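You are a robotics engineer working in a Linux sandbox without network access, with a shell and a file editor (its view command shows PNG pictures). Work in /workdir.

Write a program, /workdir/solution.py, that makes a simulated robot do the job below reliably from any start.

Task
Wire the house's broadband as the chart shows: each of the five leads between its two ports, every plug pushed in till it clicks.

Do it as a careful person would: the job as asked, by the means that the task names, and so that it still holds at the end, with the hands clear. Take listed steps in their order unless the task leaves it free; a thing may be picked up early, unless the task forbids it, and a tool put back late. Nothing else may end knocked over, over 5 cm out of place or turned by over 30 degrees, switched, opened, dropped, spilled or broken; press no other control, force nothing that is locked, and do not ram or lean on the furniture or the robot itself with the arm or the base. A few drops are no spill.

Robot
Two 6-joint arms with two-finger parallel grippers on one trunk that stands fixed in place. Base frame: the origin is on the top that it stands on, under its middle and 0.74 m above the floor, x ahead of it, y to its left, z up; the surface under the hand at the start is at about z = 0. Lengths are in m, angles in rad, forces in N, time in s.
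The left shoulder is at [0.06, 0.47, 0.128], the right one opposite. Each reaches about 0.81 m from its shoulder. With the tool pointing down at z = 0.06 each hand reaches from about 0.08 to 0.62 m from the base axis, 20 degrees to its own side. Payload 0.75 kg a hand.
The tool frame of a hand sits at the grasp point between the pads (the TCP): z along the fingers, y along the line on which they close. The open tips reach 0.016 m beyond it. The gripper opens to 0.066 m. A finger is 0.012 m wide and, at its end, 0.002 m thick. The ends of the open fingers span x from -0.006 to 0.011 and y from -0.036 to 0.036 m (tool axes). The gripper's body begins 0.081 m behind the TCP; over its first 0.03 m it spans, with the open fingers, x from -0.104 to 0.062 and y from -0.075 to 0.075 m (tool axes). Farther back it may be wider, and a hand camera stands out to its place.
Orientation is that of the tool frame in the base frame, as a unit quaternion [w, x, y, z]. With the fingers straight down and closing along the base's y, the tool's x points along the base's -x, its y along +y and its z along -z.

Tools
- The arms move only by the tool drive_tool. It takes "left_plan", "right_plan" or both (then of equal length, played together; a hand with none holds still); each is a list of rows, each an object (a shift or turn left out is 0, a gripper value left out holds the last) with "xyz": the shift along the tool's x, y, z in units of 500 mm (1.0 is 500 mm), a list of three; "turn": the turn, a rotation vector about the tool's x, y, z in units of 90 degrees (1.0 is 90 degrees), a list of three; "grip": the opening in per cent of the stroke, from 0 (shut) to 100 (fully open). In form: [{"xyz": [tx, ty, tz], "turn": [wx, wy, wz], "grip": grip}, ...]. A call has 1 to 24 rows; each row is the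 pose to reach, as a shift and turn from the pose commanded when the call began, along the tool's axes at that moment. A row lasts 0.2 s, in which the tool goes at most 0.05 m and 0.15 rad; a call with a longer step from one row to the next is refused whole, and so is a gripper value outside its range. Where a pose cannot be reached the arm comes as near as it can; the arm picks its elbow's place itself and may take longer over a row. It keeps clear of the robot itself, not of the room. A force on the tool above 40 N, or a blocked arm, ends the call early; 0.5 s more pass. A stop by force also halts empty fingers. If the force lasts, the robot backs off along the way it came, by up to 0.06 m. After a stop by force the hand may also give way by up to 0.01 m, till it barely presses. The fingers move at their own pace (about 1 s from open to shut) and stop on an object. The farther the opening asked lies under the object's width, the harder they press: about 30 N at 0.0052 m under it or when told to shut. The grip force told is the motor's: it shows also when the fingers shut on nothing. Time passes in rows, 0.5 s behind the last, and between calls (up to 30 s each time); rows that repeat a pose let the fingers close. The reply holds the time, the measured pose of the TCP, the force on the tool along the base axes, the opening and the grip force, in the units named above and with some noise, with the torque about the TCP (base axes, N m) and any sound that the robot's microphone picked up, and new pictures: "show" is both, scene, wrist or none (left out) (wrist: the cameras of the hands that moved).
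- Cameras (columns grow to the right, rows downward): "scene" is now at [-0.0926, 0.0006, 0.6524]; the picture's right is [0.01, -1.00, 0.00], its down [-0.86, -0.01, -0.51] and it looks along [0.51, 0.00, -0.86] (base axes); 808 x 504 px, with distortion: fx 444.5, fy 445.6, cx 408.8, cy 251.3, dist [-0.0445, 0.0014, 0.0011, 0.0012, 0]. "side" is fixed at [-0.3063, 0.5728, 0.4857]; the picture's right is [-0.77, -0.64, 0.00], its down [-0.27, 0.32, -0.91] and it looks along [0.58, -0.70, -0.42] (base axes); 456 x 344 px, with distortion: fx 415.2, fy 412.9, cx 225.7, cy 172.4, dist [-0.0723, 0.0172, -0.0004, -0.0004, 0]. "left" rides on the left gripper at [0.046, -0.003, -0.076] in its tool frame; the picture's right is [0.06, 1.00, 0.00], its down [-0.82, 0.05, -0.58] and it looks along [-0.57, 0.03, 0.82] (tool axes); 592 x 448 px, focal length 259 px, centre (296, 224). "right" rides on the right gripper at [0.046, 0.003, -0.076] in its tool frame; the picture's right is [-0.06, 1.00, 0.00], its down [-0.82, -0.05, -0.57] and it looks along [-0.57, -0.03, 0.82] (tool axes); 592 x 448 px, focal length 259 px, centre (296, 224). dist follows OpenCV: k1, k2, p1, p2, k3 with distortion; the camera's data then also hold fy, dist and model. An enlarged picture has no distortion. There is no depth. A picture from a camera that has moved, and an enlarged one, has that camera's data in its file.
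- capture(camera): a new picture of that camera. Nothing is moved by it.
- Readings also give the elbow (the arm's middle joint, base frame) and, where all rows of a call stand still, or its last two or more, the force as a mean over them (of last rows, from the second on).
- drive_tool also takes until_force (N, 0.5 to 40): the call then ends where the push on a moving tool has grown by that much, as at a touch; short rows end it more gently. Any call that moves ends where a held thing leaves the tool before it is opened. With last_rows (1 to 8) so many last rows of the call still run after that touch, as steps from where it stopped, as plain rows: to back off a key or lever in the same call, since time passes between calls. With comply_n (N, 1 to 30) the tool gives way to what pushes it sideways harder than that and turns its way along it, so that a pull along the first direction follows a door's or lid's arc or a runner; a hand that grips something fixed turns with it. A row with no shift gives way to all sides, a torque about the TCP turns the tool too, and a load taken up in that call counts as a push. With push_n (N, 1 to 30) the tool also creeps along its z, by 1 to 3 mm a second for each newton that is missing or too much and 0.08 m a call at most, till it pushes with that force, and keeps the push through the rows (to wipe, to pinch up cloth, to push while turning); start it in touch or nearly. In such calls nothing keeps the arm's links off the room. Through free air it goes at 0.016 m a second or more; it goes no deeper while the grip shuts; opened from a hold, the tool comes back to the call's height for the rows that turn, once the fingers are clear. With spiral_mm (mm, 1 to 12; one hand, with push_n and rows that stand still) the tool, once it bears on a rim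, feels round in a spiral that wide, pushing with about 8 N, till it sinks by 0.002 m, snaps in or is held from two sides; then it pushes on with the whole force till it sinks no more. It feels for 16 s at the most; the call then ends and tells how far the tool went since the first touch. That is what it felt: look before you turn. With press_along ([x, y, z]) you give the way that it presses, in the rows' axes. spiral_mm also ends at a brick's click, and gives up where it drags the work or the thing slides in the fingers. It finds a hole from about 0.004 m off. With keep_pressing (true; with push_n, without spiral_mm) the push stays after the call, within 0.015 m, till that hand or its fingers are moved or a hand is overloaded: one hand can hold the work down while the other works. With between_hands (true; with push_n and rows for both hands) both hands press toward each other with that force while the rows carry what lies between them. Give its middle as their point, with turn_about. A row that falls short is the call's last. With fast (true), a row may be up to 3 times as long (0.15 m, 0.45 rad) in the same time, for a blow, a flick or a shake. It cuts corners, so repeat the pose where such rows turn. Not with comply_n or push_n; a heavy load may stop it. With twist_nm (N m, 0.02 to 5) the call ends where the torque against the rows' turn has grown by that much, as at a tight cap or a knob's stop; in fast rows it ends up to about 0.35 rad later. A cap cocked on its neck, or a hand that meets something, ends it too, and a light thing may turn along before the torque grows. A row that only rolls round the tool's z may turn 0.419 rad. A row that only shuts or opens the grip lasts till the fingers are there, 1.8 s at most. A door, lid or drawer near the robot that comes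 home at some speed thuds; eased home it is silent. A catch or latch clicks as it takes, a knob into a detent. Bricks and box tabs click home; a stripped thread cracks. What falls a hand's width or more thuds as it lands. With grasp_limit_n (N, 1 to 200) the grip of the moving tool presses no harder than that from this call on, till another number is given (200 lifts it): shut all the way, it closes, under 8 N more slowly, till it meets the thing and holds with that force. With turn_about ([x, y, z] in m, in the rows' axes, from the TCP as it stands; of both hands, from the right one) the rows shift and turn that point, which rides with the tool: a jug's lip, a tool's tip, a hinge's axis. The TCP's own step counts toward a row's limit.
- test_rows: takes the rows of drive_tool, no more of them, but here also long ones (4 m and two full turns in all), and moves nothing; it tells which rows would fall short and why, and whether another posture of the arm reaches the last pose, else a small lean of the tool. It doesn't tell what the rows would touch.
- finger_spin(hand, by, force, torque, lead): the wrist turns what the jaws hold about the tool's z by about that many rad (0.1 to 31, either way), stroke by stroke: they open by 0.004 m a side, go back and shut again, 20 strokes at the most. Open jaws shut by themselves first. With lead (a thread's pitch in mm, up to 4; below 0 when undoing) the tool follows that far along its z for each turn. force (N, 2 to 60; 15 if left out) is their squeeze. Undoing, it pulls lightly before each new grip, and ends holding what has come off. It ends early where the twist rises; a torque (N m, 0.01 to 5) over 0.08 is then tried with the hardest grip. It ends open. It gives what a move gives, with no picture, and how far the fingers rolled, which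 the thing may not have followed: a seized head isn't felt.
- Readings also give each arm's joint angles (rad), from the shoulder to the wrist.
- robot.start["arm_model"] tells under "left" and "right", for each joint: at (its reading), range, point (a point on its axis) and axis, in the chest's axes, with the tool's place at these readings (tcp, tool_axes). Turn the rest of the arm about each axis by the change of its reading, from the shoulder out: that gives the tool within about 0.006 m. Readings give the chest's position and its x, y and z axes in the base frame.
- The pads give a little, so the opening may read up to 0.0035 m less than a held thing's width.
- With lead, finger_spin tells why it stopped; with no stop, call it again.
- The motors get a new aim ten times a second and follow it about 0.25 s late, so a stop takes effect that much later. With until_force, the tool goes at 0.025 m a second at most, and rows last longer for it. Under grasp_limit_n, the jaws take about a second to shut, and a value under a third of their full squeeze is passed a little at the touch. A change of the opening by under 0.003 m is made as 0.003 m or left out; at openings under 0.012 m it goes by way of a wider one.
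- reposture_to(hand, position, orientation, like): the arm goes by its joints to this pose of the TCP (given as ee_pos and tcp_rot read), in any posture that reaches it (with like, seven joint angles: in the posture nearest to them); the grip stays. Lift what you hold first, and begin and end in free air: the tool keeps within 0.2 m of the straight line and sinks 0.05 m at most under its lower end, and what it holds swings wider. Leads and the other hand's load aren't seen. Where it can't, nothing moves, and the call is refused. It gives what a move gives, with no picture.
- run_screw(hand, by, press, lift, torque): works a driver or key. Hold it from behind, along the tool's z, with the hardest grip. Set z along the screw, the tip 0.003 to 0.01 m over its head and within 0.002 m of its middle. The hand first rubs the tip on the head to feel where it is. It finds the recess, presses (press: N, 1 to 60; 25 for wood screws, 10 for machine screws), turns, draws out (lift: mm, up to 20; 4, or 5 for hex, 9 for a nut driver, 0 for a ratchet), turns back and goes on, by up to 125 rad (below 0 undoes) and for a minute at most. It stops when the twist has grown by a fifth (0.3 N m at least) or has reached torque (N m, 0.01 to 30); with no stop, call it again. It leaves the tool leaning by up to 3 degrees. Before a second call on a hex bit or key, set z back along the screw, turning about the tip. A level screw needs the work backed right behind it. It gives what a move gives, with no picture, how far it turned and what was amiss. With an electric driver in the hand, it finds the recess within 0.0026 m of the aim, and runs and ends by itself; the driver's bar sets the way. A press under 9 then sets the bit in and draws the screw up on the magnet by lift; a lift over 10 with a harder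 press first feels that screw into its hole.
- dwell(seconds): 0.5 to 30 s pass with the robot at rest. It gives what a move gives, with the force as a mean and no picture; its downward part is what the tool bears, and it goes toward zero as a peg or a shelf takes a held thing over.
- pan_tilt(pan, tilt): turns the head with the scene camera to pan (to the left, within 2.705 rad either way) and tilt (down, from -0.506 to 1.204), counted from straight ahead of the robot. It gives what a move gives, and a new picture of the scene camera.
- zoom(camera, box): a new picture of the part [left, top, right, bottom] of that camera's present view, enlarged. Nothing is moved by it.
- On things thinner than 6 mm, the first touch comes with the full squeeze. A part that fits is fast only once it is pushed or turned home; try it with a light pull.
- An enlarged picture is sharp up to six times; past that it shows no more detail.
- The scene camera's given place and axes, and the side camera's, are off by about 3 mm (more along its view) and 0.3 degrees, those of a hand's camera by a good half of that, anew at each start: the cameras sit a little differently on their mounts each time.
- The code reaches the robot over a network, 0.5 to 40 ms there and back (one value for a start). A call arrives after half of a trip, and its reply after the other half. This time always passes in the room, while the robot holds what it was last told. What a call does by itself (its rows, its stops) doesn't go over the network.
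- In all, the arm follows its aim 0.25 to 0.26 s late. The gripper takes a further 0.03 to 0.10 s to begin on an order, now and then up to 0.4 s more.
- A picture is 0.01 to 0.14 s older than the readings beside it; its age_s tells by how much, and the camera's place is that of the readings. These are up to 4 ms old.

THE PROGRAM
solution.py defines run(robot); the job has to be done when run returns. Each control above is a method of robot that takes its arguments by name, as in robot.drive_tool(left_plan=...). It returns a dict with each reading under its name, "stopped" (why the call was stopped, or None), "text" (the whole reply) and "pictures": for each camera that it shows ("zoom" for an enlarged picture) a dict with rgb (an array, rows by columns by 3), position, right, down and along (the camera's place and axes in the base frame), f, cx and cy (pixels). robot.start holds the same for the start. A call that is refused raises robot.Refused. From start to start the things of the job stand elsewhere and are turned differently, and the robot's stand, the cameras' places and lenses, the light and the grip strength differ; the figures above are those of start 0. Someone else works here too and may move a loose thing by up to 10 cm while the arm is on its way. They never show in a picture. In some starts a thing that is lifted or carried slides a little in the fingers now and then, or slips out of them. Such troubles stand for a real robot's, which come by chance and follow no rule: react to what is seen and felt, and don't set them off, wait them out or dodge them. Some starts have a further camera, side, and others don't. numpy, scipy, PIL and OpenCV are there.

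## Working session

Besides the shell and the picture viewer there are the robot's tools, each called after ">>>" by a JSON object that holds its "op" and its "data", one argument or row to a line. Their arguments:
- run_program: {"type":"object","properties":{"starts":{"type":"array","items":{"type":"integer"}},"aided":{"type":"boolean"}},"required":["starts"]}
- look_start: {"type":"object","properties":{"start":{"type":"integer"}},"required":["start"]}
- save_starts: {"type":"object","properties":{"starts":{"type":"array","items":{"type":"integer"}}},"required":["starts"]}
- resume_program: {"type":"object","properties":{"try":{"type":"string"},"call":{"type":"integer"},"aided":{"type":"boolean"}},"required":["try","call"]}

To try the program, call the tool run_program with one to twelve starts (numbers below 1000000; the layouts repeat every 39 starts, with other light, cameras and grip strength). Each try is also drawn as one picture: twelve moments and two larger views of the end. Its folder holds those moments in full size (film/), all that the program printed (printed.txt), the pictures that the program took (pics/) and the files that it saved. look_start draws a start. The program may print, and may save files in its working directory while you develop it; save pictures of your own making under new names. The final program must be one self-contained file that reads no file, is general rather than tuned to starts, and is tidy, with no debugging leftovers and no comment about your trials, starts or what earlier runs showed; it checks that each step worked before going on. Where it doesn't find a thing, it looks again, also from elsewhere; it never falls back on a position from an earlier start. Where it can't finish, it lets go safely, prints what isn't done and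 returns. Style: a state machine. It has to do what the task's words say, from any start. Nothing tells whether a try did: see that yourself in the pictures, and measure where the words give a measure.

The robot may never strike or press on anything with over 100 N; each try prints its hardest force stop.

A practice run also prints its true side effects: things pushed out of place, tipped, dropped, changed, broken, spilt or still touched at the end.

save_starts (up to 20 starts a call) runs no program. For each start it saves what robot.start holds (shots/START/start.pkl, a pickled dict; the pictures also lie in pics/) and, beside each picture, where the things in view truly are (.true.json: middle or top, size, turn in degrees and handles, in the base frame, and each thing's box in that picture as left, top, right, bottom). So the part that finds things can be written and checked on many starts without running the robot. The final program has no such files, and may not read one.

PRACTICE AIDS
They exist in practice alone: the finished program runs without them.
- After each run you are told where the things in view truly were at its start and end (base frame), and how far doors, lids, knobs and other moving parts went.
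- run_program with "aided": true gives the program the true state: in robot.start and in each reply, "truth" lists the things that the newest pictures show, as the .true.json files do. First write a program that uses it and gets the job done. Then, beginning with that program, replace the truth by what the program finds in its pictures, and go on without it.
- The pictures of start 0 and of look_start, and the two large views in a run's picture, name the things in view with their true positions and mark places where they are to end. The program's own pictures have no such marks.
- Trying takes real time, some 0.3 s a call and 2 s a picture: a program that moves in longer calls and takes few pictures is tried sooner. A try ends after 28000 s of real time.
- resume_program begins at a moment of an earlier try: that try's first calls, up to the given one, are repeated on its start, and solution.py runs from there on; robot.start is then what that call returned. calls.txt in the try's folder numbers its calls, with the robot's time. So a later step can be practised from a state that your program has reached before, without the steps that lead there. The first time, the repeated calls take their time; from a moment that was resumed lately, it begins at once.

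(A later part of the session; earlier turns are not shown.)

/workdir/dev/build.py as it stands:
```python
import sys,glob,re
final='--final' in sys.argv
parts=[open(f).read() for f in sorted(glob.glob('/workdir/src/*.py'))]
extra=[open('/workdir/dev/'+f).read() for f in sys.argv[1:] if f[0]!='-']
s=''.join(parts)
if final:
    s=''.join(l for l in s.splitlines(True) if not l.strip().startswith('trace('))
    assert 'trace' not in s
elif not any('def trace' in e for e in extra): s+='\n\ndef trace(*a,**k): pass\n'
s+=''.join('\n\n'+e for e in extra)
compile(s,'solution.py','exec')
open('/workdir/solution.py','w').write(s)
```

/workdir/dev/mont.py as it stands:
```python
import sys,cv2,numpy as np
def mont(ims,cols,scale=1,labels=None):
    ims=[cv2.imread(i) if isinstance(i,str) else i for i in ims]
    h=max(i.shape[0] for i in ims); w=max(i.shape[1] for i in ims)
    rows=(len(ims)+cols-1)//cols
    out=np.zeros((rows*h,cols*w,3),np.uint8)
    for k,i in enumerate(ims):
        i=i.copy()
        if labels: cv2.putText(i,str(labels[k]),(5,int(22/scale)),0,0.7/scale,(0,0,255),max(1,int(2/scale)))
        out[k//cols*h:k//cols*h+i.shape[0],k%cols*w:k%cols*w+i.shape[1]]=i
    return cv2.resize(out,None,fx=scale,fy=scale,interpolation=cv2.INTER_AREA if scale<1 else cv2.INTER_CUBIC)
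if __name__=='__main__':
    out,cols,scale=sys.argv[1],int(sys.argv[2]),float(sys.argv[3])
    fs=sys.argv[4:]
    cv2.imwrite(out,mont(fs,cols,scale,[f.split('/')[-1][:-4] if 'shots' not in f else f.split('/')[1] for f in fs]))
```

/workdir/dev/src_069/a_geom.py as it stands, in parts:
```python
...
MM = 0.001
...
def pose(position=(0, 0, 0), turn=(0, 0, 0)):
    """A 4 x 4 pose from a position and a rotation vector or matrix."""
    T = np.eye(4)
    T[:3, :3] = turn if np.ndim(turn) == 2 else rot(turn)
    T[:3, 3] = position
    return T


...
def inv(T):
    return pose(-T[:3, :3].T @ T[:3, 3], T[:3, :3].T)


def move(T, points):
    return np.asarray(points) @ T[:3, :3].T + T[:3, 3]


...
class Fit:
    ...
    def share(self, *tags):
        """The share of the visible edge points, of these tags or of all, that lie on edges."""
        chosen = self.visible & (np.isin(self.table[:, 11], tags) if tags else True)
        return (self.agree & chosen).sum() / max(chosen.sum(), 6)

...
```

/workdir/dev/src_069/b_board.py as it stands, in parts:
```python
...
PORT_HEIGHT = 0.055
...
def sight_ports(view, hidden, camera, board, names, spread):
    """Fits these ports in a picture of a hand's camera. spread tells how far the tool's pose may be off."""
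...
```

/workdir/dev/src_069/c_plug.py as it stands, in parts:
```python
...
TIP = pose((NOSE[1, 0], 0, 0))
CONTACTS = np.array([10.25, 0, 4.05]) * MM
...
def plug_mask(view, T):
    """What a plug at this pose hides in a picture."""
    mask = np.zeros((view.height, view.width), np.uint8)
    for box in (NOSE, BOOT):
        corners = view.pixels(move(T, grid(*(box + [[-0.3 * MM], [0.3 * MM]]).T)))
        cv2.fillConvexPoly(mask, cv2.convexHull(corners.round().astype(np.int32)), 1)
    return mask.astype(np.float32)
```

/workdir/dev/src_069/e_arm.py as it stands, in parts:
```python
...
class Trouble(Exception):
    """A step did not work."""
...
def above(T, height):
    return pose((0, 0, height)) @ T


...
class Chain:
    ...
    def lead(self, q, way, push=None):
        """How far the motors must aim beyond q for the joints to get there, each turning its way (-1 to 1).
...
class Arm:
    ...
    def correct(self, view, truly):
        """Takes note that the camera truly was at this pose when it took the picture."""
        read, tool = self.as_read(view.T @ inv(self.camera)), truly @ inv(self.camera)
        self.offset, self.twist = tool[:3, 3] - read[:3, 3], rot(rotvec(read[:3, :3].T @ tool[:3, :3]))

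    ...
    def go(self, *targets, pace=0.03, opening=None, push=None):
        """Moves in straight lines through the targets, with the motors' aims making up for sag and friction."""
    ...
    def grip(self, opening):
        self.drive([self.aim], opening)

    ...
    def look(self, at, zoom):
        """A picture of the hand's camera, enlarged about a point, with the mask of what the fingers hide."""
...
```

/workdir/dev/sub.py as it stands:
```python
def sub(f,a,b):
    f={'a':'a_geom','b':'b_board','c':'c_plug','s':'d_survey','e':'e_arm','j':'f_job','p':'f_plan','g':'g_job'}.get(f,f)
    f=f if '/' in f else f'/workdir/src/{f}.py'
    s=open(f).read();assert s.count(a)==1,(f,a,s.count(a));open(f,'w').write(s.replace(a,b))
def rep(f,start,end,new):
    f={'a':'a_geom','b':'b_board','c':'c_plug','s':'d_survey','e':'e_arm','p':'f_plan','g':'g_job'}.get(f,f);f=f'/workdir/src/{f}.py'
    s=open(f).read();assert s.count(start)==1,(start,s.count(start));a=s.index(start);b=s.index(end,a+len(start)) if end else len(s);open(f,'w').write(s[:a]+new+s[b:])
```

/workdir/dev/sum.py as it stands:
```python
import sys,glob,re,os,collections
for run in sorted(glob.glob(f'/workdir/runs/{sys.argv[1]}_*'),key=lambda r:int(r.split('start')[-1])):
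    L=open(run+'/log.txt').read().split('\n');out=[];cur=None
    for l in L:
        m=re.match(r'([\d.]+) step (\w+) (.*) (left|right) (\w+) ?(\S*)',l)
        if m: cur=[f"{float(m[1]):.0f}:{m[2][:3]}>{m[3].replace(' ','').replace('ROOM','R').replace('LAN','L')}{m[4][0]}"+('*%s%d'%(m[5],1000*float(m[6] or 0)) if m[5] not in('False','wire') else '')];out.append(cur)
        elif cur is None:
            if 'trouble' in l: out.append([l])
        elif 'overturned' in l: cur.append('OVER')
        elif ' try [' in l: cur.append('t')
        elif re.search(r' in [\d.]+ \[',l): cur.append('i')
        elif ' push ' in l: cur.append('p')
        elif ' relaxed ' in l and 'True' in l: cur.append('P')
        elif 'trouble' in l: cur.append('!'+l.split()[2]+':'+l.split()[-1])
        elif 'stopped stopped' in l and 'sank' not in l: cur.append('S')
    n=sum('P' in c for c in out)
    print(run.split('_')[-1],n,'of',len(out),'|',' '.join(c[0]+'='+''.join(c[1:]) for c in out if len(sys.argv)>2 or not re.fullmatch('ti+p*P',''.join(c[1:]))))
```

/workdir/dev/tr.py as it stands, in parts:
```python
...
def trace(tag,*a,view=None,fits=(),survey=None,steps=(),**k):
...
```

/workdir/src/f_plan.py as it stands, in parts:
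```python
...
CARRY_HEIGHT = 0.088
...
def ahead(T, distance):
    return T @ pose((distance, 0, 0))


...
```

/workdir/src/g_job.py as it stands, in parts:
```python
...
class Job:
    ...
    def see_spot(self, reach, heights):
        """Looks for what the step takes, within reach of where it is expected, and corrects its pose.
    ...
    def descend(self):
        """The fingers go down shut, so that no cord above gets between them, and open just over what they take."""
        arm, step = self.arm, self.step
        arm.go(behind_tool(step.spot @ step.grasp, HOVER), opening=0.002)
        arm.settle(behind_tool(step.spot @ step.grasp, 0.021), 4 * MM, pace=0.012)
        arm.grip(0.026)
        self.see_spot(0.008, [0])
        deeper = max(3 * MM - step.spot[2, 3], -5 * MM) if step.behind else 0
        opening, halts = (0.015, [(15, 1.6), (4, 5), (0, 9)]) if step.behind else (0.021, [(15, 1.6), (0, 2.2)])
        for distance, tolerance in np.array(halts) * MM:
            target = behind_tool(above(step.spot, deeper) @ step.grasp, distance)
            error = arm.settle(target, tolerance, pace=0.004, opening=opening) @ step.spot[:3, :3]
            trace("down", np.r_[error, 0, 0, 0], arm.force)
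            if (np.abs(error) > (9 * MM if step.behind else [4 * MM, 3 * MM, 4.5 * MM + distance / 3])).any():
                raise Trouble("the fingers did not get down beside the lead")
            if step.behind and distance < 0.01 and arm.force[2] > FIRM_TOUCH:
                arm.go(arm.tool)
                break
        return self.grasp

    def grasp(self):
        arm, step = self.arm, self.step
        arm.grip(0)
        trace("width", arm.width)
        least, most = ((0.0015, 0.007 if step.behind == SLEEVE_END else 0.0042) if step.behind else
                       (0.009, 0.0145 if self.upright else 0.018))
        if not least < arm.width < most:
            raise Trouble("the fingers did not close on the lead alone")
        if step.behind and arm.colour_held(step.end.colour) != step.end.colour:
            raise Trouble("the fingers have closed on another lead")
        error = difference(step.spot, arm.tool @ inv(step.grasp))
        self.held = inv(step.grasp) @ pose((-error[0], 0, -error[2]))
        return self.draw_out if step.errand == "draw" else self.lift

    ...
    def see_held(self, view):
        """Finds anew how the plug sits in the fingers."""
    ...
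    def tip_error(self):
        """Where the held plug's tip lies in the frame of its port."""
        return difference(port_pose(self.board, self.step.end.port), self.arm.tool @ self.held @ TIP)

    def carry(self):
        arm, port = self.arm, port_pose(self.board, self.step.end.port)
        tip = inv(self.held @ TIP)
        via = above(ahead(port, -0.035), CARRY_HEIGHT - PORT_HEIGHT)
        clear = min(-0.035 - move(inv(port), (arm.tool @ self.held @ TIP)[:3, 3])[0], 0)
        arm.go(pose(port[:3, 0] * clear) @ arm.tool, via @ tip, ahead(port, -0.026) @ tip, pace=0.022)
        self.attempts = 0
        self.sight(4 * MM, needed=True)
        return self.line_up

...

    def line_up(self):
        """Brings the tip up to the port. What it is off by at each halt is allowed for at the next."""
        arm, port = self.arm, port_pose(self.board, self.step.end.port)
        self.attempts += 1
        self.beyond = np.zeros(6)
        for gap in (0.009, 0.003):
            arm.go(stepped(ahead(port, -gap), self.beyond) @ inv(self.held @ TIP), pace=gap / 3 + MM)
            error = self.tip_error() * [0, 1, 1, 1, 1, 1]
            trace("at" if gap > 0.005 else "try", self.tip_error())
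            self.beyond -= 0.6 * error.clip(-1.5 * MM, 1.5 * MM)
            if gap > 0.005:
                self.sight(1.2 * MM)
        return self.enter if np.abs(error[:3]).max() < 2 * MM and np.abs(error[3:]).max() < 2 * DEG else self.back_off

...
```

```bash
cd /workdir/dev && python3 - <<'E'
import glob,re,collections
for f in sorted(glob.glob('/workdir/runs/06[4-9]_*/log.txt')+glob.glob('/workdir/runs/070_*/log.txt')):
    buf=[]
    for l in open(f):
        m=re.match(r'([\d.]+) step (\w+) (.*) (left|right) (\w+) ?(\S*)',l)
        if m: e=m[5];b=float(m[6]);buf=[]
        if re.search(' (cord|down) ',l): buf.append(' '.join(l.split()[2:]).replace(' 0.0 0.0 0.0]',']').replace(' -0.0 ',' ').replace(' 0.0 ',' '))
        m=re.search(r' width (\S+)',l)
        if m and b>0.035 and (float(m[1])<.001 or e[:4] in('shif','turn')): print(f.split('/')[3],e,b,m[1],' | '.join(buf[-5:-3]+buf[-1:]))
E
```

```text
068_start105 turnhook 0.22 0.0034 0.752 [-3.2 -0.4 6.6 -10.0] s008 | 0.716 [2.0 -3.2 0.0 -0.0] s009 | [0.5 -0.4 0.5] [0.2 0.1 1.7]
068_start66 turnhook 0.235 0.0027 0.751 [-2.4 4.5 7.9 -10.0] s006 | 0.72 [0.0 -0.0 0.0 -0.0] s007 | [0.4 -0.2 -0.6] [ 0.1 -0.7 3.2]
069_start145 draw 0.075 0 0.845 [-30.3 -3.9 29.1 15.0] s075 | 0.666 [-16.2 0.1 12.6 -0.0 5.0] s076 | [-0.6 0.5 0.2] [-0.6 0.2 1.6]
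069_start145 draw 0.115 0 0.801 [-37.1 4.7 43.8 15.0] s101 | 0.524 [0.6 -1.5 -0.5 0.0] s102 | [0.6 -1.6 1.5] [-2. -2.2 1.8]
069_start145 draw 0.085 0 0.812 [-22.3 -3.8 21.2 15.0] s104 | 0.633 [-4.9 -2.2 3.6 -0.0] s105 | [-0.9 0.7 1.6] [-1.2 -3.9 0.9]
069_start145 draw 0.205 0 0.755 [-2.5 19.6 -0.0] s121 | 0.722 [2.2 2.5 -1.8 -0.0 5.0] s122 | [-0.2 -0.6] [0.4 0.3 2.8]
069_start145 draw 0.215 0 0 [17.4 -20.7 45.0 0.0] s127 | 0.608 [-6.3 2.4 4.7 0.0 10.0] s128 | [-0.7 -0.9 -1.9] [0.6 1.1 0.8]
069_start145 draw 0.135 0 0.753 [-19.0 -7.5 18.1 0.0 -10.0] s130 | 0.66 [-0.5 0.1 0.3 0.0 -5.0] s131 | [-0.2 0.5 -0.2] [-0.2 0.1 2.6]
069_start145 draw 0.145 0 0.884 [-28.2 -8.2 27.1 0.0 -15.0] s145 | 0.787 [-0.1 0.6 0.0 -5.0] s146 | [0.0 -0.6 -0.6] [-0.4 -0.6 1.7]
069_start145 draw 0.135 0 0.912 [-31.3 -6.3 29.8 0.0 -20.0] s164 | 0.793 [-1.1 -0.2 0.7 0.0 -10.0] s165 | [0.0 0.2 0.0] [ 2.7 7.3 -1.4]
069_start145 draw 0.215 0 0.842 [-8.1 1.6 8.0 0.0] s189 | 0.765 [-28.0 0.6 21.4 -0.0 -5.0] s190 | [-1.2 -0.2 -0.6] [0.3 0.7 2. ]
069_start145 draw 0.195 0 0.88 [-8.5 -22.6 37.9 0.0 15.0] s228 | 0.829 [-0.6 6.5 -0.5 30.0] s229 | [-1.0 0.2 -1.9] [-1.8 2.7 0.2]
069_start145 draw 0.135 0 0.822 [-14.0 -6.9 42.7 -0.0 10.0] s314 | 0.734 [-7.1 1.0 5.4 -0.0 10.0] s315 | [-0.8 -0.4 -0.2] [-2.3 2.9 0.3]
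069_start27 turnhook 0.235 0.0027 0.75 [-1.7 3.1 6.1 -5.0] s006 | 0.729 [1.2 -1.5 -2.9 0.0 -5.0] s007 | [1.0 -0.4 0.5] [0.2 0.2 2.2]
069_start66 turnhook 0.235 0 0.749 [-2.0 4.6 6.5 -10.0] s006 | 0.727 [-2.2 0.1 5.3 -0.0] s007 | [0.1 0.4] [ 0. -0.3 1.4]
069_start66 turnhook 0.22 0.003 0.74 [-2.7 1.8 8.1 -15.0] s012 | 0.707 [1.4 0.5 -3.4 -0.0] s013 | [0.9 -0.1 1.5] [-0.1 -2.1 9.3]
070_start145 shift 0.235 0.0031 0.745 [-5.6 -1.7 11.3 -0.0 -0.0] s073 | 0.686 [1.4 2.0 -2.1 -0.0 0.0] s074 | [0.2 -0.2 0.7] [-0.2 0.1 6.3]
070_start67 shift 0.235 0.0036 0.749 [-6.1 1.2 12.3 -0.0 -5.0] s073 | 0.681 [2.4 2.9 -3.8 0.0 5.0] s074 | [0.1 -0.8 1.5] [-0.4 -1.7 7.5]
070_start78 shift 0.235 0 0.742 [-3.2 3.1 11.5 -10.0] s038 | 0.698 [-2.6 1.2 6.7 0.0 -0.0] s039 | [-1.5 0.7 0.6] [-0.9 -2.7 1.4]
070_start78 shift 0.22 0.0036 0.797 [-2.8 2.6 6.0 -5.0] s041 | 0.768 [1.2 -0.1 -2.1 -0.0] s042 | [0.5 -0.6 1.1] [-0.1 -0.8 6.8]
070_start88 shift 0.235 0 0.748 [-3.7 5.7 6.3 0.0 -20.0] s022 | 0.747 [-13.3 -0.4 21.1] s023 | [0.5 -0.2 -0.1] [0.7 1.1 1.3]
070_start88 shift 0.22 0.0032 0.738 [-3.3 3.2 6.1 -15.0] s025 | 0.733 [2.4 -0.3 -3.9 -0.0 5.0] s026 | [0.5 1.1] [0.6 1.4 6.6]
070_start89 shift 0.235 0.003 0.549 [8.1 0.2 11.0 30.0] s025 | 0.585 [6.0 3.6 -9.9 10.0] s026 | [0.3 0.3] [0.2 1.3 6. ]
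070_start89 shift 0.22 0.0032 0.751 [-2.2 -6.8 4.6 0.0 5.0] s087 | 0.725 [-0.7 1.6 1.0 -5.0] s088 | [-0.3 0.4 5.4] [-1.6 -4.1 21.9]
070_start91 shift 0.19 0.0027 0.82 [-2.7 3.1 8.9 -0.0 -5.0] s038 | 0.796 [0.0 0.5 0.0 -0.0] s039 | [-0.7 -0.8 3.6] [-1.4 -4.5 11. ]
070_start91 draw 0.115 0 0.899 [-25.1 3.3 24.3 0.0 10.0] s205 | 0.789 [0.9 -0.2 -0.8 5.0] s206 | [0.3 0.6 0.7] [-0.4 -3.4 1. ]
070_start93 shift 0.22 0.0029 0.803 [-6.6 -1.9 13.2 -0.0 -10.0] s022 | 0.747 [1.8 1.8 -2.7 0.0 5.0] s023 | [-0.4 2.9] [0.8 2.1 1.2]
```

```bash
cd /workdir/dev && cat > x4.py <<'E'
from sub import *
sub('g','''        self.see_spot(0.008, [0])
        deeper =''','''        self.see_spot(0.008, [0])
        return self.straddle

    def straddle(self):
        """The open fingers go down on both sides of the lead."""
        arm, step = self.arm, self.step
        deeper =''')
sub('g','''        if not least < arm.width < most:''','''        if step.behind and arm.width < least and step.spot[2, 3] > 8 * MM:  # the cord lies lower than it seemed
            step.spot = above(step.spot, -8 * MM)
            arm.grip(0.015)
            return self.straddle
        if not least < arm.width < most:''')
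E
python3 x4.py && python3 build.py tr.py
```

```text
(no output)
```

>>> {"op": "run_program", "data": {
  "starts": [91,80,81,82,83,84,85,86,87,90,94,95]
}}

```text
start 91: the program ran to its end; ended at 585 s after 349 calls; force stops 0; side effects: none; picture: runs/072_start91/film.png
truly, at the start (base frame, m): grey lead middle [0.028, 0.252, 0.003]; grey plug middle [0.154, 0.279, 0.006], turned -94.0 degrees; grey plug middle [0.15, 0.208, 0.006], turned -94.0 degrees; blue lead middle [0.133, -0.114, 0.003]; blue plug middle [0.253, -0.065, 0.006], turned -84.0 degrees; blue plug middle [0.261, -0.137, 0.006], turned -84.0 degrees; green lead middle [0.124, 0.231, 0.004]; green plug middle [0.249, 0.265, 0.006], turned -91.0 degrees; green plug middle [0.247, 0.193, 0.006], turned -91.0 degrees; yellow lead middle [0.144, -0.233, 0.003]; yellow plug middle [0.261, -0.178, 0.006], turned -81.0 degrees; yellow plug middle [0.272, -0.249, 0.006], turned -81.0 degrees; red lead middle [0.149, 0.054, 0.003]; red plug middle [0.257, 0.125, 0.006], turned -73.0 degrees; red plug middle [0.278, 0.056, 0.006], turned -73.0 degrees; wiring chart middle [0.538, 0.065, 0.173], turned -91.0 degrees
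truly, at the end (base frame, m): grey lead middle [0.204, 0.237, 0.029]; grey plug middle [0.324, 0.285, 0.054], turned -90.0 degrees; grey plug middle [0.324, 0.184, 0.054], turned -90.0 degrees; blue lead middle [0.206, 0.002, 0.025]; blue plug middle [0.324, 0.07, 0.054], turned -89.0 degrees; blue plug middle [0.324, -0.062, 0.054], turned -91.0 degrees; green lead middle [0.215, 0.017, 0.033]; green plug middle [0.324, 0.138, 0.054], turned -90.0 degrees; green plug middle [0.324, -0.104, 0.054], turned -90.0 degrees; yellow lead middle [0.209, -0.058, 0.026]; yellow plug middle [0.324, 0.036, 0.054], turned -89.0 degrees; yellow plug middle [0.324, -0.146, 0.054], turned -91.0 degrees; red lead middle [0.224, -0.042, 0.034]; red plug middle [0.323, 0.104, 0.054], turned -90.0 degrees; red plug middle [0.324, -0.188, 0.054], turned -91.0 degrees

start 80: the program ran to its end; ended at 550 s after 328 calls; force stops 0; side effects: none; picture: runs/072_start80/film.png
truly, at the start (base frame, m): grey lead middle [0.308, 0.237, 0.003]; grey plug middle [0.437, 0.244, 0.006], turned -103.0 degrees; grey plug middle [0.421, 0.173, 0.006], turned -103.0 degrees; blue lead middle [0.162, -0.053, 0.003]; blue plug middle [0.292, -0.046, 0.006], turned -103.0 degrees; blue plug middle [0.274, -0.116, 0.007], turned -103.0 degrees; green lead middle [0.274, 0.093, 0.003]; green plug middle [0.403, 0.106, 0.006], turned -100.0 degrees; green plug middle [0.39, 0.035, 0.006], turned -101.0 degrees; yellow lead middle [0.299, -0.355, 0.003]; yellow plug middle [0.425, -0.326, 0.006], turned -93.0 degrees; yellow plug middle [0.421, -0.398, 0.006], turned -93.0 degrees; red lead middle [0.308, -0.126, 0.003]; red plug middle [0.436, -0.104, 0.006], turned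 -96.0 degrees; red plug middle [0.428, -0.176, 0.006], turned -96.0 degrees; wiring chart middle [0.697, -0.05, 0.173], turned -90.0 degrees
truly, at the end (base frame, m): grey lead middle [0.354, 0.133, 0.029]; grey plug middle [0.474, 0.185, 0.054], turned -91.0 degrees; grey plug middle [0.474, 0.084, 0.054], turned -90.0 degrees; blue lead middle [0.359, -0.089, 0.022]; blue plug middle [0.474, -0.03, 0.054], turned -90.0 degrees; blue plug middle [0.474, -0.162, 0.054], turned -89.0 degrees; green lead middle [0.365, -0.084, 0.033]; green plug middle [0.474, 0.038, 0.054], turned -90.0 degrees; green plug middle [0.474, -0.204, 0.054], turned -90.0 degrees; yellow lead middle [0.359, -0.155, 0.028]; yellow plug middle [0.474, -0.064, 0.054], turned -90.0 degrees; yellow plug middle [0.474, -0.246, 0.054], turned -90.0 degrees; red lead middle [0.376, -0.141, 0.028]; red plug middle [0.473, 0.004, 0.054], turned -89.0 degrees; red plug middle [0.473, -0.288, 0.054], turned -91.0 degrees

start 81: the program ran to its end; ended at 755 s after 419 calls; force stops 0; side effects: none; picture: runs/072_start81/film.png
truly, at the start (base frame, m): grey lead middle [0.278, 0.363, 0.003]; grey plug middle [0.404, 0.392, 0.006], turned -93.0 degrees; grey plug middle [0.4, 0.32, 0.006], turned -93.0 degrees; blue lead middle [0.21, -0.042, 0.003]; blue plug middle [0.316, 0.032, 0.006], turned -71.0 degrees; blue plug middle [0.339, -0.036, 0.006], turned -71.0 degrees; green lead middle [0.279, 0.235, 0.003]; green plug middle [0.406, 0.26, 0.006], turned -95.0 degrees; green plug middle [0.4, 0.188, 0.006], turned -95.0 degrees; yellow lead middle [0.218, -0.245, 0.003]; yellow plug middle [0.334, -0.188, 0.006], turned -80.0 degrees; yellow plug middle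 [0.346, -0.259, 0.006], turned -80.0 degrees; red lead middle [0.275, 0.038, 0.004]; red plug middle [0.396, 0.086, 0.006], turned -84.0 degrees; red plug middle [0.403, 0.014, 0.006], turned -84.0 degrees; wiring chart middle [0.685, 0.096, 0.173], turned -91.0 degrees
truly, at the end (base frame, m): grey lead middle [0.354, 0.232, 0.029]; grey plug middle [0.474, 0.285, 0.054], turned -90.0 degrees; grey plug middle [0.474, 0.184, 0.054], turned -90.0 degrees; blue lead middle [0.355, 0.001, 0.027]; blue plug middle [0.474, 0.07, 0.054], turned -89.0 degrees; blue plug middle [0.474, -0.062, 0.054], turned -90.0 degrees; green lead middle [0.365, 0.017, 0.034]; green plug middle [0.474, 0.138, 0.054], turned -90.0 degrees; green plug middle [0.474, -0.104, 0.054], turned -90.0 degrees; yellow lead middle [0.357, -0.057, 0.029]; yellow plug middle [0.473, 0.036, 0.054], turned -89.0 degrees; yellow plug middle [0.474, -0.146, 0.054], turned -90.0 degrees; red lead middle [0.376, -0.041, 0.028]; red plug middle [0.474, 0.104, 0.054], turned -89.0 degrees; red plug middle [0.474, -0.188, 0.054], turned -92.0 degrees
carry: LAN 4 is not in sight
carry: LAN 4 is not in sight

start 82: the program ran to its end; ended at 561 s after 339 calls; force stops 0; side effects: none; picture: runs/072_start82/film.png
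truly, at the start (base frame, m): grey lead middle [0.159, 0.253, 0.003]; grey plug middle [0.289, 0.26, 0.006], turned -103.0 degrees; grey plug middle [0.272, 0.19, 0.006], turned -103.0 degrees; blue lead middle [0.134, -0.035, 0.003]; blue plug middle [0.262, -0.052, 0.006], turned -114.0 degrees; blue plug middle [0.233, -0.118, 0.006], turned -114.0 degrees; green lead middle [0.228, 0.096, 0.003]; green plug middle [0.353, 0.13, 0.006], turned -91.0 degrees; green plug middle [0.352, 0.058, 0.006], turned -91.0 degrees; yellow lead middle [0.251, -0.263, 0.003]; yellow plug middle [0.356, -0.186, 0.006], turned -70.0 degrees; yellow plug middle [0.381, -0.254, 0.006], turned -70.0 degrees; red lead middle [0.234, -0.09, 0.005]; red plug middle [0.324, 0.0, 0.006], turned -61.0 degrees; red plug middle [0.359, -0.063, 0.006], turned -61.0 degrees; wiring chart middle [0.636, -0.092, 0.173], turned -90.0 degrees
truly, at the end (base frame, m): grey lead middle [0.304, 0.131, 0.029]; grey plug middle [0.424, 0.185, 0.054], turned -89.0 degrees; grey plug middle [0.424, 0.084, 0.054], turned -90.0 degrees; blue lead middle [0.308, -0.075, 0.03]; blue plug middle [0.424, -0.03, 0.054], turned -90.0 degrees; blue plug middle [0.424, -0.162, 0.054], turned -91.0 degrees; green lead middle [0.315, -0.084, 0.032]; green plug middle [0.424, 0.038, 0.054], turned -91.0 degrees; green plug middle [0.425, -0.204, 0.054], turned -90.0 degrees; yellow lead middle [0.309, -0.163, 0.03]; yellow plug middle [0.424, -0.064, 0.054], turned -89.0 degrees; yellow plug middle [0.424, -0.246, 0.054], turned -89.0 degrees; red lead middle [0.322, -0.14, 0.032]; red plug middle [0.423, 0.004, 0.054], turned -89.0 degrees; red plug middle [0.424, -0.287, 0.054], turned -92.0 degrees

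start 83: the program ran to its end; ended at 591 s after 350 calls; force stops 0; side effects: none; picture: runs/072_start83/film.png
truly, at the start (base frame, m): grey lead middle [0.17, 0.203, 0.004]; grey plug middle [0.295, 0.216, 0.006], turned -100.0 degrees; grey plug middle [0.29, 0.144, 0.006], turned -101.0 degrees; blue lead middle [0.183, -0.092, 0.003]; blue plug middle [0.314, -0.094, 0.006], turned -106.0 degrees; blue plug middle [0.29, -0.162, 0.006], turned -105.0 degrees; green lead middle [0.167, 0.158, 0.003]; green plug middle [0.294, 0.183, 0.006], turned -94.0 degrees; green plug middle [0.288, 0.111, 0.006], turned -94.0 degrees; yellow lead middle [0.079, -0.219, 0.003]; yellow plug middle [0.193, -0.158, 0.006], turned -78.0 degrees; yellow plug middle [0.208, -0.228, 0.006], turned -78.0 degrees; red lead middle [0.169, -0.051, 0.005]; red plug middle [0.273, 0.02, 0.006], turned -75.0 degrees; red plug middle [0.3, -0.043, 0.007], turned -71.0 degrees; wiring chart middle [0.595, -0.034, 0.173], turned -90.0 degrees
truly, at the end (base frame, m): grey lead middle [0.254, 0.182, 0.028]; grey plug middle [0.374, 0.235, 0.054], turned -90.0 degrees; grey plug middle [0.374, 0.134, 0.054], turned -90.0 degrees; blue lead middle [0.255, -0.042, 0.026]; blue plug middle [0.374, 0.02, 0.054], turned -89.0 degrees; blue plug middle [0.374, -0.112, 0.054], turned -91.0 degrees; green lead middle [0.263, -0.033, 0.034]; green plug middle [0.373, 0.088, 0.054], turned -90.0 degrees; green plug middle [0.373, -0.154, 0.054], turned -91.0 degrees; yellow lead middle [0.258, -0.104, 0.029]; yellow plug middle [0.374, -0.014, 0.054], turned -90.0 degrees; yellow plug middle [0.375, -0.196, 0.054], turned -90.0 degrees; red lead middle [0.275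, -0.093, 0.033]; red plug middle [0.374, 0.054, 0.054], turned -89.0 degrees; red plug middle [0.374, -0.238, 0.054], turned -91.0 degrees

start 84: the program ran to its end; ended at 570 s after 334 calls; force stops 0; side effects: none; picture: runs/072_start84/film.png
truly, at the start (base frame, m): grey lead middle [0.309, 0.316, 0.003]; grey plug middle [0.438, 0.311, 0.006], turned -108.0 degrees; grey plug middle [0.415, 0.243, 0.006], turned -108.0 degrees; blue lead middle [0.182, -0.04, 0.003]; blue plug middle [0.309, -0.012, 0.006], turned -91.0 degrees; blue plug middle [0.304, -0.083, 0.006], turned -94.0 degrees; green lead middle [0.273, 0.157, 0.003]; green plug middle [0.404, 0.2, 0.006], turned -81.0 degrees; green plug middle [0.39, 0.13, 0.006], turned -83.0 degrees; yellow lead middle [0.19, -0.246, 0.003]; yellow plug middle [0.314, -0.209, 0.006], turned -89.0 degrees; yellow plug middle [0.315, -0.281, 0.006], turned -89.0 degrees; red lead middle [0.242, 0.041, 0.003]; red plug middle [0.346, 0.07, 0.006], turned -100.0 degrees; red plug middle [0.383, -0.001, 0.006], turned -99.0 degrees; wiring chart middle [0.7, -0.005, 0.173], turned -90.0 degrees
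truly, at the end (base frame, m): grey lead middle [0.354, 0.182, 0.029]; grey plug middle [0.474, 0.235, 0.054], turned -90.0 degrees; grey plug middle [0.474, 0.134, 0.054], turned -90.0 degrees; blue lead middle [0.359, -0.031, 0.032]; blue plug middle [0.474, 0.02, 0.054], turned -90.0 degrees; blue plug middle [0.474, -0.112, 0.054], turned -90.0 degrees; green lead middle [0.366, -0.036, 0.03]; green plug middle [0.474, 0.088, 0.054], turned -90.0 degrees; green plug middle [0.474, -0.154, 0.054], turned -90.0 degrees; yellow lead middle [0.361, -0.088, 0.032]; yellow plug middle [0.474, -0.014, 0.054], turned -90.0 degrees; yellow plug middle [0.473, -0.196, 0.054], turned -91.0 degrees; red lead middle [0.376, -0.092, 0.031]; red plug middle [0.474, 0.054, 0.054], turned -89.0 degrees; red plug middle [0.474, -0.238, 0.054], turned -90.0 degrees

start 85: the program ran to its end; ended at 697 s after 401 calls; force stops 0; side effects: none; picture: runs/072_start85/film.png
truly, at the start (base frame, m): grey lead middle [0.261, 0.342, 0.003]; grey plug middle [0.391, 0.349, 0.006], turned -103.0 degrees; grey plug middle [0.374, 0.278, 0.006], turned -103.0 degrees; blue lead middle [0.162, -0.153, 0.004]; blue plug middle [0.288, -0.102, 0.006], turned -80.0 degrees; blue plug middle [0.28, -0.172, 0.006], turned -78.0 degrees; green lead middle [0.249, 0.152, 0.003]; green plug middle [0.378, 0.157, 0.006], turned -104.0 degrees; green plug middle [0.361, 0.087, 0.006], turned -104.0 degrees; yellow lead middle [0.165, -0.238, 0.004]; yellow plug middle [0.286, -0.247, 0.006], turned -111.0 degrees; yellow plug middle [0.282, -0.3, 0.006], turned -105.0 degrees; red lead middle [0.25, -0.048, 0.003]; red plug middle [0.353, 0.031, 0.006], turned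 -69.0 degrees; red plug middle [0.379, -0.036, 0.006], turned -69.0 degrees; wiring chart middle [0.647, -0.002, 0.173], turned -89.0 degrees
truly, at the end (base frame, m): grey lead middle [0.304, 0.183, 0.029]; grey plug middle [0.424, 0.235, 0.054], turned -90.0 degrees; grey plug middle [0.424, 0.134, 0.054], turned -90.0 degrees; blue lead middle [0.309, -0.066, 0.023]; blue plug middle [0.424, 0.02, 0.054], turned -89.0 degrees; blue plug middle [0.423, -0.112, 0.054], turned -90.0 degrees; green lead middle [0.315, -0.033, 0.031]; green plug middle [0.424, 0.088, 0.054], turned -89.0 degrees; green plug middle [0.424, -0.154, 0.054], turned -90.0 degrees; yellow lead middle [0.308, -0.105, 0.03]; yellow plug middle [0.424, -0.014, 0.054], turned -89.0 degrees; yellow plug middle [0.424, -0.196, 0.054], turned -90.0 degrees; red lead middle [0.326, -0.091, 0.028]; red plug middle [0.424, 0.054, 0.054], turned -89.0 degrees; red plug middle [0.424, -0.237, 0.054], turned -92.0 degrees

start 86: the program ran to its end; ended at 754 s after 417 calls; force stops 0; side effects: none; picture: runs/072_start86/film.png
truly, at the start (base frame, m): grey lead middle [0.272, 0.223, 0.004]; grey plug middle [0.403, 0.256, 0.006], turned -88.0 degrees; grey plug middle [0.388, 0.19, 0.007], turned -86.0 degrees; blue lead middle [0.171, -0.058, 0.003]; blue plug middle [0.299, -0.042, 0.006], turned -99.0 degrees; blue plug middle [0.288, -0.113, 0.006], turned -99.0 degrees; green lead middle [0.278, 0.145, 0.004]; green plug middle [0.4, 0.12, 0.006], turned -117.0 degrees; green plug middle [0.383, 0.068, 0.006], turned -113.0 degrees; yellow lead middle [0.276, -0.255, 0.003]; yellow plug middle [0.398, -0.212, 0.006], turned -86.0 degrees; yellow plug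 middle [0.402, -0.284, 0.006], turned -87.0 degrees; red lead middle [0.281, -0.037, 0.004]; red plug middle [0.409, -0.016, 0.006], turned -96.0 degrees; red plug middle [0.401, -0.088, 0.006], turned -96.0 degrees; wiring chart middle [0.697, -0.036, 0.173], turned -89.0 degrees
truly, at the end (base frame, m): grey lead middle [0.354, 0.132, 0.028]; grey plug middle [0.474, 0.185, 0.054], turned -90.0 degrees; grey plug middle [0.474, 0.084, 0.054], turned -90.0 degrees; blue lead middle [0.356, -0.098, 0.027]; blue plug middle [0.474, -0.03, 0.054], turned -90.0 degrees; blue plug middle [0.474, -0.162, 0.054], turned -90.0 degrees; green lead middle [0.364, -0.082, 0.034]; green plug middle [0.474, 0.038, 0.054], turned -90.0 degrees; green plug middle [0.473, -0.204, 0.054], turned -91.0 degrees; yellow lead middle [0.358, -0.155, 0.029]; yellow plug middle [0.474, -0.064, 0.054], turned -90.0 degrees; yellow plug middle [0.475, -0.246, 0.054], turned -90.0 degrees; red lead middle [0.377, -0.142, 0.028]; red plug middle [0.474, 0.004, 0.054], turned -89.0 degrees; red plug middle [0.475, -0.288, 0.054], turned -91.0 degrees

start 87: the program ran to its end; ended at 884 s after 502 calls; force stops 0; side effects: none; picture: runs/072_start87/film.png
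truly, at the start (base frame, m): grey lead middle [0.093, 0.225, 0.004]; grey plug middle [0.229, 0.224, 0.006], turned -107.0 degrees; grey plug middle [0.193, 0.147, 0.007], turned -108.0 degrees; blue lead middle [0.134, -0.092, 0.003]; blue plug middle [0.262, -0.077, 0.006], turned -99.0 degrees; blue plug middle [0.25, -0.148, 0.006], turned -99.0 degrees; green lead middle [0.2, 0.165, 0.003]; green plug middle [0.324, 0.203, 0.006], turned -89.0 degrees; green plug middle [0.325, 0.131, 0.006], turned -89.0 degrees; yellow lead middle [0.229, -0.283, 0.003]; yellow plug middle [0.356, -0.308, 0.006], turned -117.0 degrees; yellow plug middle [0.323, -0.372, 0.006], turned -117.0 degrees; red lead middle [0.213, 0.019, 0.003]; red plug middle [0.321, 0.09, 0.006], turned -73.0 degrees; red plug middle [0.343, 0.021, 0.006], turned -73.0 degrees; wiring chart middle [0.599, -0.007, 0.173], turned -90.0 degrees
truly, at the end (base frame, m): grey lead middle [0.254, 0.179, 0.026]; grey plug middle [0.373, 0.235, 0.054], turned -90.0 degrees; grey plug middle [0.374, 0.134, 0.054], turned -91.0 degrees; blue lead middle [0.255, -0.051, 0.027]; blue plug middle [0.374, 0.02, 0.054], turned -90.0 degrees; blue plug middle [0.374, -0.112, 0.054], turned -91.0 degrees; green lead middle [0.265, -0.034, 0.034]; green plug middle [0.374, 0.088, 0.054], turned -90.0 degrees; green plug middle [0.374, -0.154, 0.054], turned -90.0 degrees; yellow lead middle [0.258, -0.114, 0.028]; yellow plug middle [0.374, -0.015, 0.054], turned -88.0 degrees; yellow plug middle [0.374, -0.195, 0.054], turned -92.0 degrees; red lead middle [0.273, -0.092, 0.036]; red plug middle [0.374, 0.054, 0.054], turned -89.0 degrees; red plug middle [0.374, -0.237, 0.054], turned -92.0 degrees

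start 90: the program ran to its end; ended at 603 s after 340 calls; force stops 0; side effects: none; picture: runs/072_start90/film.png
truly, at the start (base frame, m): grey lead middle [0.26, 0.418, 0.003]; grey plug middle [0.383, 0.377, 0.006], turned -124.0 degrees; grey plug middle [0.342, 0.318, 0.006], turned -124.0 degrees; blue lead middle [0.261, -0.029, 0.003]; blue plug middle [0.39, -0.023, 0.006], turned -104.0 degrees; blue plug middle [0.373, -0.093, 0.006], turned -104.0 degrees; green lead middle [0.313, 0.21, 0.003]; green plug middle [0.438, 0.241, 0.006], turned -92.0 degrees; green plug middle [0.436, 0.17, 0.006], turned -92.0 degrees; yellow lead middle [0.243, -0.204, 0.003]; yellow plug middle [0.371, -0.222, 0.006], turned -114.0 degrees; yellow plug middle [0.341, -0.287, 0.006], turned -114.0 degrees; red lead middle [0.277, 0.09, 0.003]; red plug middle [0.404, 0.119, 0.006], turned -93.0 degrees; red plug middle [0.4, 0.047, 0.006], turned -93.0 degrees; wiring chart middle [0.684, 0.067, 0.173], turned -89.0 degrees
truly, at the end (base frame, m): grey lead middle [0.354, 0.232, 0.029]; grey plug middle [0.474, 0.285, 0.054], turned -90.0 degrees; grey plug middle [0.474, 0.184, 0.054], turned -90.0 degrees; blue lead middle [0.355, 0.005, 0.026]; blue plug middle [0.474, 0.07, 0.054], turned -90.0 degrees; blue plug middle [0.473, -0.062, 0.054], turned -90.0 degrees; green lead middle [0.364, 0.017, 0.034]; green plug middle [0.474, 0.138, 0.054], turned -90.0 degrees; green plug middle [0.474, -0.104, 0.054], turned -90.0 degrees; yellow lead middle [0.358, -0.055, 0.03]; yellow plug middle [0.474, 0.036, 0.054], turned -89.0 degrees; yellow plug middle [0.474, -0.146, 0.054], turned -91.0 degrees; red lead middle [0.374, -0.043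, 0.033]; red plug middle [0.474, 0.104, 0.054], turned -88.0 degrees; red plug middle [0.474, -0.187, 0.054], turned -92.0 degrees

start 94: the program ran to its end; ended at 560 s after 336 calls; force stops 0; side effects: none; picture: runs/072_start94/film.png
truly, at the start (base frame, m): grey lead middle [0.312, 0.275, 0.003]; grey plug middle [0.423, 0.342, 0.006], turned -75.0 degrees; grey plug middle [0.442, 0.272, 0.006], turned -75.0 degrees; blue lead middle [0.239, -0.18, 0.003]; blue plug middle [0.364, -0.148, 0.006], turned -92.0 degrees; blue plug middle [0.362, -0.22, 0.006], turned -92.0 degrees; green lead middle [0.252, 0.04, 0.003]; green plug middle [0.348, 0.126, 0.006], turned -64.0 degrees; green plug middle [0.379, 0.062, 0.006], turned -64.0 degrees; yellow lead middle [0.214, -0.291, 0.003]; yellow plug middle [0.342, -0.313, 0.006], turned -116.0 degrees; yellow plug middle [0.31, -0.378, 0.006], turned -116.0 degrees; red lead middle [0.26, -0.075, 0.003]; red plug middle [0.386, -0.045, 0.006], turned -92.0 degrees; red plug middle [0.383, -0.117, 0.006], turned -92.0 degrees; wiring chart middle [0.635, -0.041, 0.173], turned -91.0 degrees
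truly, at the end (base frame, m): grey lead middle [0.304, 0.133, 0.029]; grey plug middle [0.424, 0.185, 0.054], turned -90.0 degrees; grey plug middle [0.424, 0.084, 0.054], turned -90.0 degrees; blue lead middle [0.306, -0.097, 0.025]; blue plug middle [0.424, -0.03, 0.054], turned -90.0 degrees; blue plug middle [0.424, -0.162, 0.054], turned -90.0 degrees; green lead middle [0.314, -0.084, 0.032]; green plug middle [0.423, 0.038, 0.054], turned -89.0 degrees; green plug middle [0.424, -0.204, 0.054], turned -91.0 degrees; yellow lead middle [0.308, -0.155, 0.031]; yellow plug middle [0.424, -0.064, 0.054], turned -89.0 degrees; yellow plug middle [0.424, -0.246, 0.054], turned -89.0 degrees; red lead middle [0.324, -0.142, 0.033]; red plug middle [0.424, 0.004, 0.054], turned -89.0 degrees; red plug middle [0.423, -0.287, 0.054], turned -92.0 degrees

start 95: the program ran to its end; ended at 655 s after 382 calls; force stops 0; side effects: none; picture: runs/072_start95/film.png
truly, at the start (base frame, m): grey lead middle [0.326, 0.361, 0.003]; grey plug middle [0.451, 0.395, 0.006], turned -91.0 degrees; grey plug middle [0.45, 0.323, 0.006], turned -91.0 degrees; blue lead middle [0.227, -0.135, 0.003]; blue plug middle [0.35, -0.109, 0.006], turned -92.0 degrees; blue plug middle [0.352, -0.178, 0.006], turned -97.0 degrees; green lead middle [0.217, 0.194, 0.003]; green plug middle [0.346, 0.205, 0.006], turned -102.0 degrees; green plug middle [0.332, 0.134, 0.006], turned -102.0 degrees; yellow lead middle [0.246, -0.328, 0.003]; yellow plug middle [0.366, -0.278, 0.006], turned -83.0 degrees; yellow plug middle [0.374, -0.349, 0.006], turned -83.0 degrees; red lead middle [0.193, -0.018, 0.003]; red plug middle [0.331, 0.006, 0.006], turned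 -89.0 degrees; red plug middle [0.303, -0.056, 0.006], turned -88.0 degrees; wiring chart middle [0.642, 0.052, 0.173], turned -91.0 degrees
truly, at the end (base frame, m): grey lead middle [0.304, 0.183, 0.028]; grey plug middle [0.423, 0.235, 0.054], turned -91.0 degrees; grey plug middle [0.424, 0.134, 0.054], turned -90.0 degrees; blue lead middle [0.305, -0.046, 0.026]; blue plug middle [0.424, 0.02, 0.054], turned -89.0 degrees; blue plug middle [0.423, -0.112, 0.054], turned -90.0 degrees; green lead middle [0.315, -0.034, 0.034]; green plug middle [0.424, 0.088, 0.054], turned -90.0 degrees; green plug middle [0.424, -0.154, 0.054], turned -90.0 degrees; yellow lead middle [0.308, -0.106, 0.029]; yellow plug middle [0.424, -0.014, 0.054], turned -89.0 degrees; yellow plug middle [0.423, -0.196, 0.054], turned -90.0 degrees; red lead middle [0.323, -0.093, 0.033]; red plug middle [0.424, 0.053, 0.054], turned -88.0 degrees; red plug middle [0.424, -0.237, 0.054], turned -92.0 degrees
```

```bash
cd /workdir/dev && cp -r ../src src_072 && python3 sum.py 072 | cut -c1-600; grep -B3 'trouble' ../runs/072_start81/log.txt | grep -v ' go ' | cut -c1-200; python3 - <<'E'
import cv2,re,glob
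from mont import mont
L=open('/workdir/runs/072_start81/log.txt').read().split('\n');ims=[];labs=[]
for i,l in enumerate(L):
    if 'trouble' in l:
        s=L[i-1].split()[-1];ims.append(cv2.imread(glob.glob(f'/workdir/runs/072_start81/{s}_*.jpg')[0]));labs.append(s);last=i
s=[l for l in L[last:] if ' sight ' in l and 'trouble' not in l][0];print(s);s=s.split()[-1];ims.append(cv2.imread(glob.glob(f'/workdir/runs/072_start81/{s}_*.jpg')[0]));labs.append(s)
cv2.imwrite('v/m.png',mont(ims,3,.85,labs))
E
```

```text
start80 10 of 10 | 371:gre>L1l=ttiiiippP 495:gre>LINEl=ttiiiippP
start81 10 of 14 | 148:blu>R1r*draw45= 286:yel>L4r=!carry:sight 330:yel>L4r=!carry:sight 497:gre>R2l*lay0=
start82 10 of 11 | 272:yel>R3r*draw115= 410:gre>L1l=ttiiipP
start83 10 of 11 | 224:blu>L3r=ttiiiipppP 429:gre>R2l*shift220= 474:gre>R2r=ttiiippP
start84 10 of 11 | 332:gre>R2l*lay0=
start85 10 of 14 | 28:yel>L4r*layhook0= 281:gre>R2l*lay0= 529:yel>L4r*draw45= 559:yel>L4r*lay30=
start86 10 of 15 | 28:gre>WANl*layhook0= 237:blu>L3r*draw45= 326:yel>L4r*draw75= 357:yel>L4r*lay30= 501:gre>R2l*lay0=
start87 10 of 19 | 220:yel>L4r*lay30= 354:red>R4r*shift220= 459:red>R4r*draw95= 492:red>R4r*lay30= 536:red>R4r*draw95= 569:red>R4r*draw95= 601:red>R4r*draw115= 633:red>R4r*lay95= 729:gre>R2l*shift235=
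start90 10 of 11 | 352:gre>R2l*lay30=
start91 10 of 11 | 288:red>L2l*draw45= 368:gre>R2l=tttiiippP
start94 10 of 11 | 425:gre>WANl*lay45=
start95 10 of 13 | 333:gre>R2l*lay0= 489:gre>WANl*lay45= 571:gre>LINEl*lay0=
306.4 state carry 
   311.2 held True 0.788 [-1.1 -0.2 0.5 0.3 1.0 -0.4] s045
311.2 trouble carry LAN 4 is not in sight 
--
351.1 state carry 
   355.7 held True 0.788 [-0.7 -0.1 0.5 0.1 1.0 -0.2] s050
355.7 trouble carry LAN 4 is not in sight 
   399.5 sight 31 1 [-25.1 -0.3 1.0 0.4 0.1 -0.3] s056
```

View /workdir/dev/v/m.png

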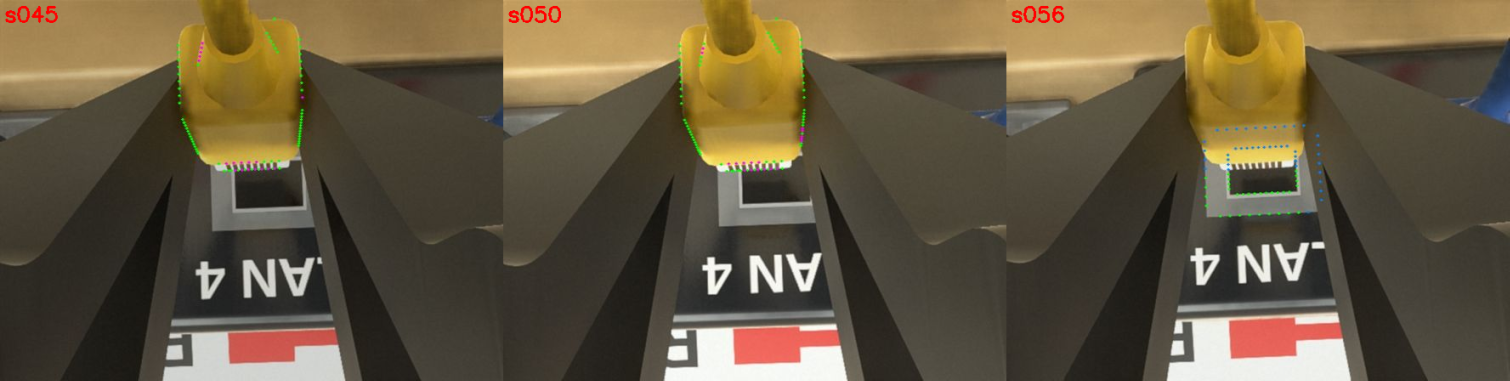

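```bash
cd /workdir/dev && cat > x4.py <<'E'
from sub import *
rep('g','''        arm.go(pose(port[:3, 0] * clear) @ arm.tool, via @ tip''','''    def line_up''','''        way = [pose(port[:3, 0] * clear) @ arm.tool, via @ tip]
        self.attempts = 0
        for lower in (0, 2 * MM, 5 * MM):  # from lower down, more of the port shows past the plug
            arm.go(*way, above(ahead(port, -0.026), -lower) @ inv(self.held @ TIP), pace=0.022)
            if self.sight(4 * MM):
                return self.line_up
            way = []
        raise Trouble(f"{self.step.end.port} is not in sight")

    def sight(self, spread):
        """Sees the held plug and its port in one picture, and corrects the poses of both; where the plug hides
        the port, the last sight holds. Tells whether the port showed well."""
        arm, port = self.arm, self.step.end.port
        view, hidden = arm.look(move(arm.tool @ self.held, CONTACTS + [0, 0, 0.004]), 3.5)
        self.see_held(view)
        hidden = np.maximum(hidden, plug_mask(view, inv(arm.camera) @ self.held))
        fit = sight_ports(view, hidden, arm.camera, self.board, [port], np.r_[[spread] * 3, [spread / 0.25] * 3])
        points = fit.agree.sum() * (fit.share() > 0.6)
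        if points >= 16:
            arm.correct(view, self.board @ inv(fit.T))
        trace("sight", fit.agree.sum(), fit.share(), self.tip_error(), view=view, fits=[fit])
        return points >= 24

''')
sub('g','''        tip = inv(self.held @ TIP)
        via = above(ahead(port, -0.035), CARRY_HEIGHT - PORT_HEIGHT)
''','''        via = above(ahead(port, -0.035), CARRY_HEIGHT - PORT_HEIGHT) @ inv(self.held @ TIP)
''')
sub('g','via @ tip]','via]')
E
python3 x4.py; python3 top.py 072_start87 7,8,9,10,11,12,13,14,15 0.0 0.42 -0.33 0.25
```

```text
20 surveys
```

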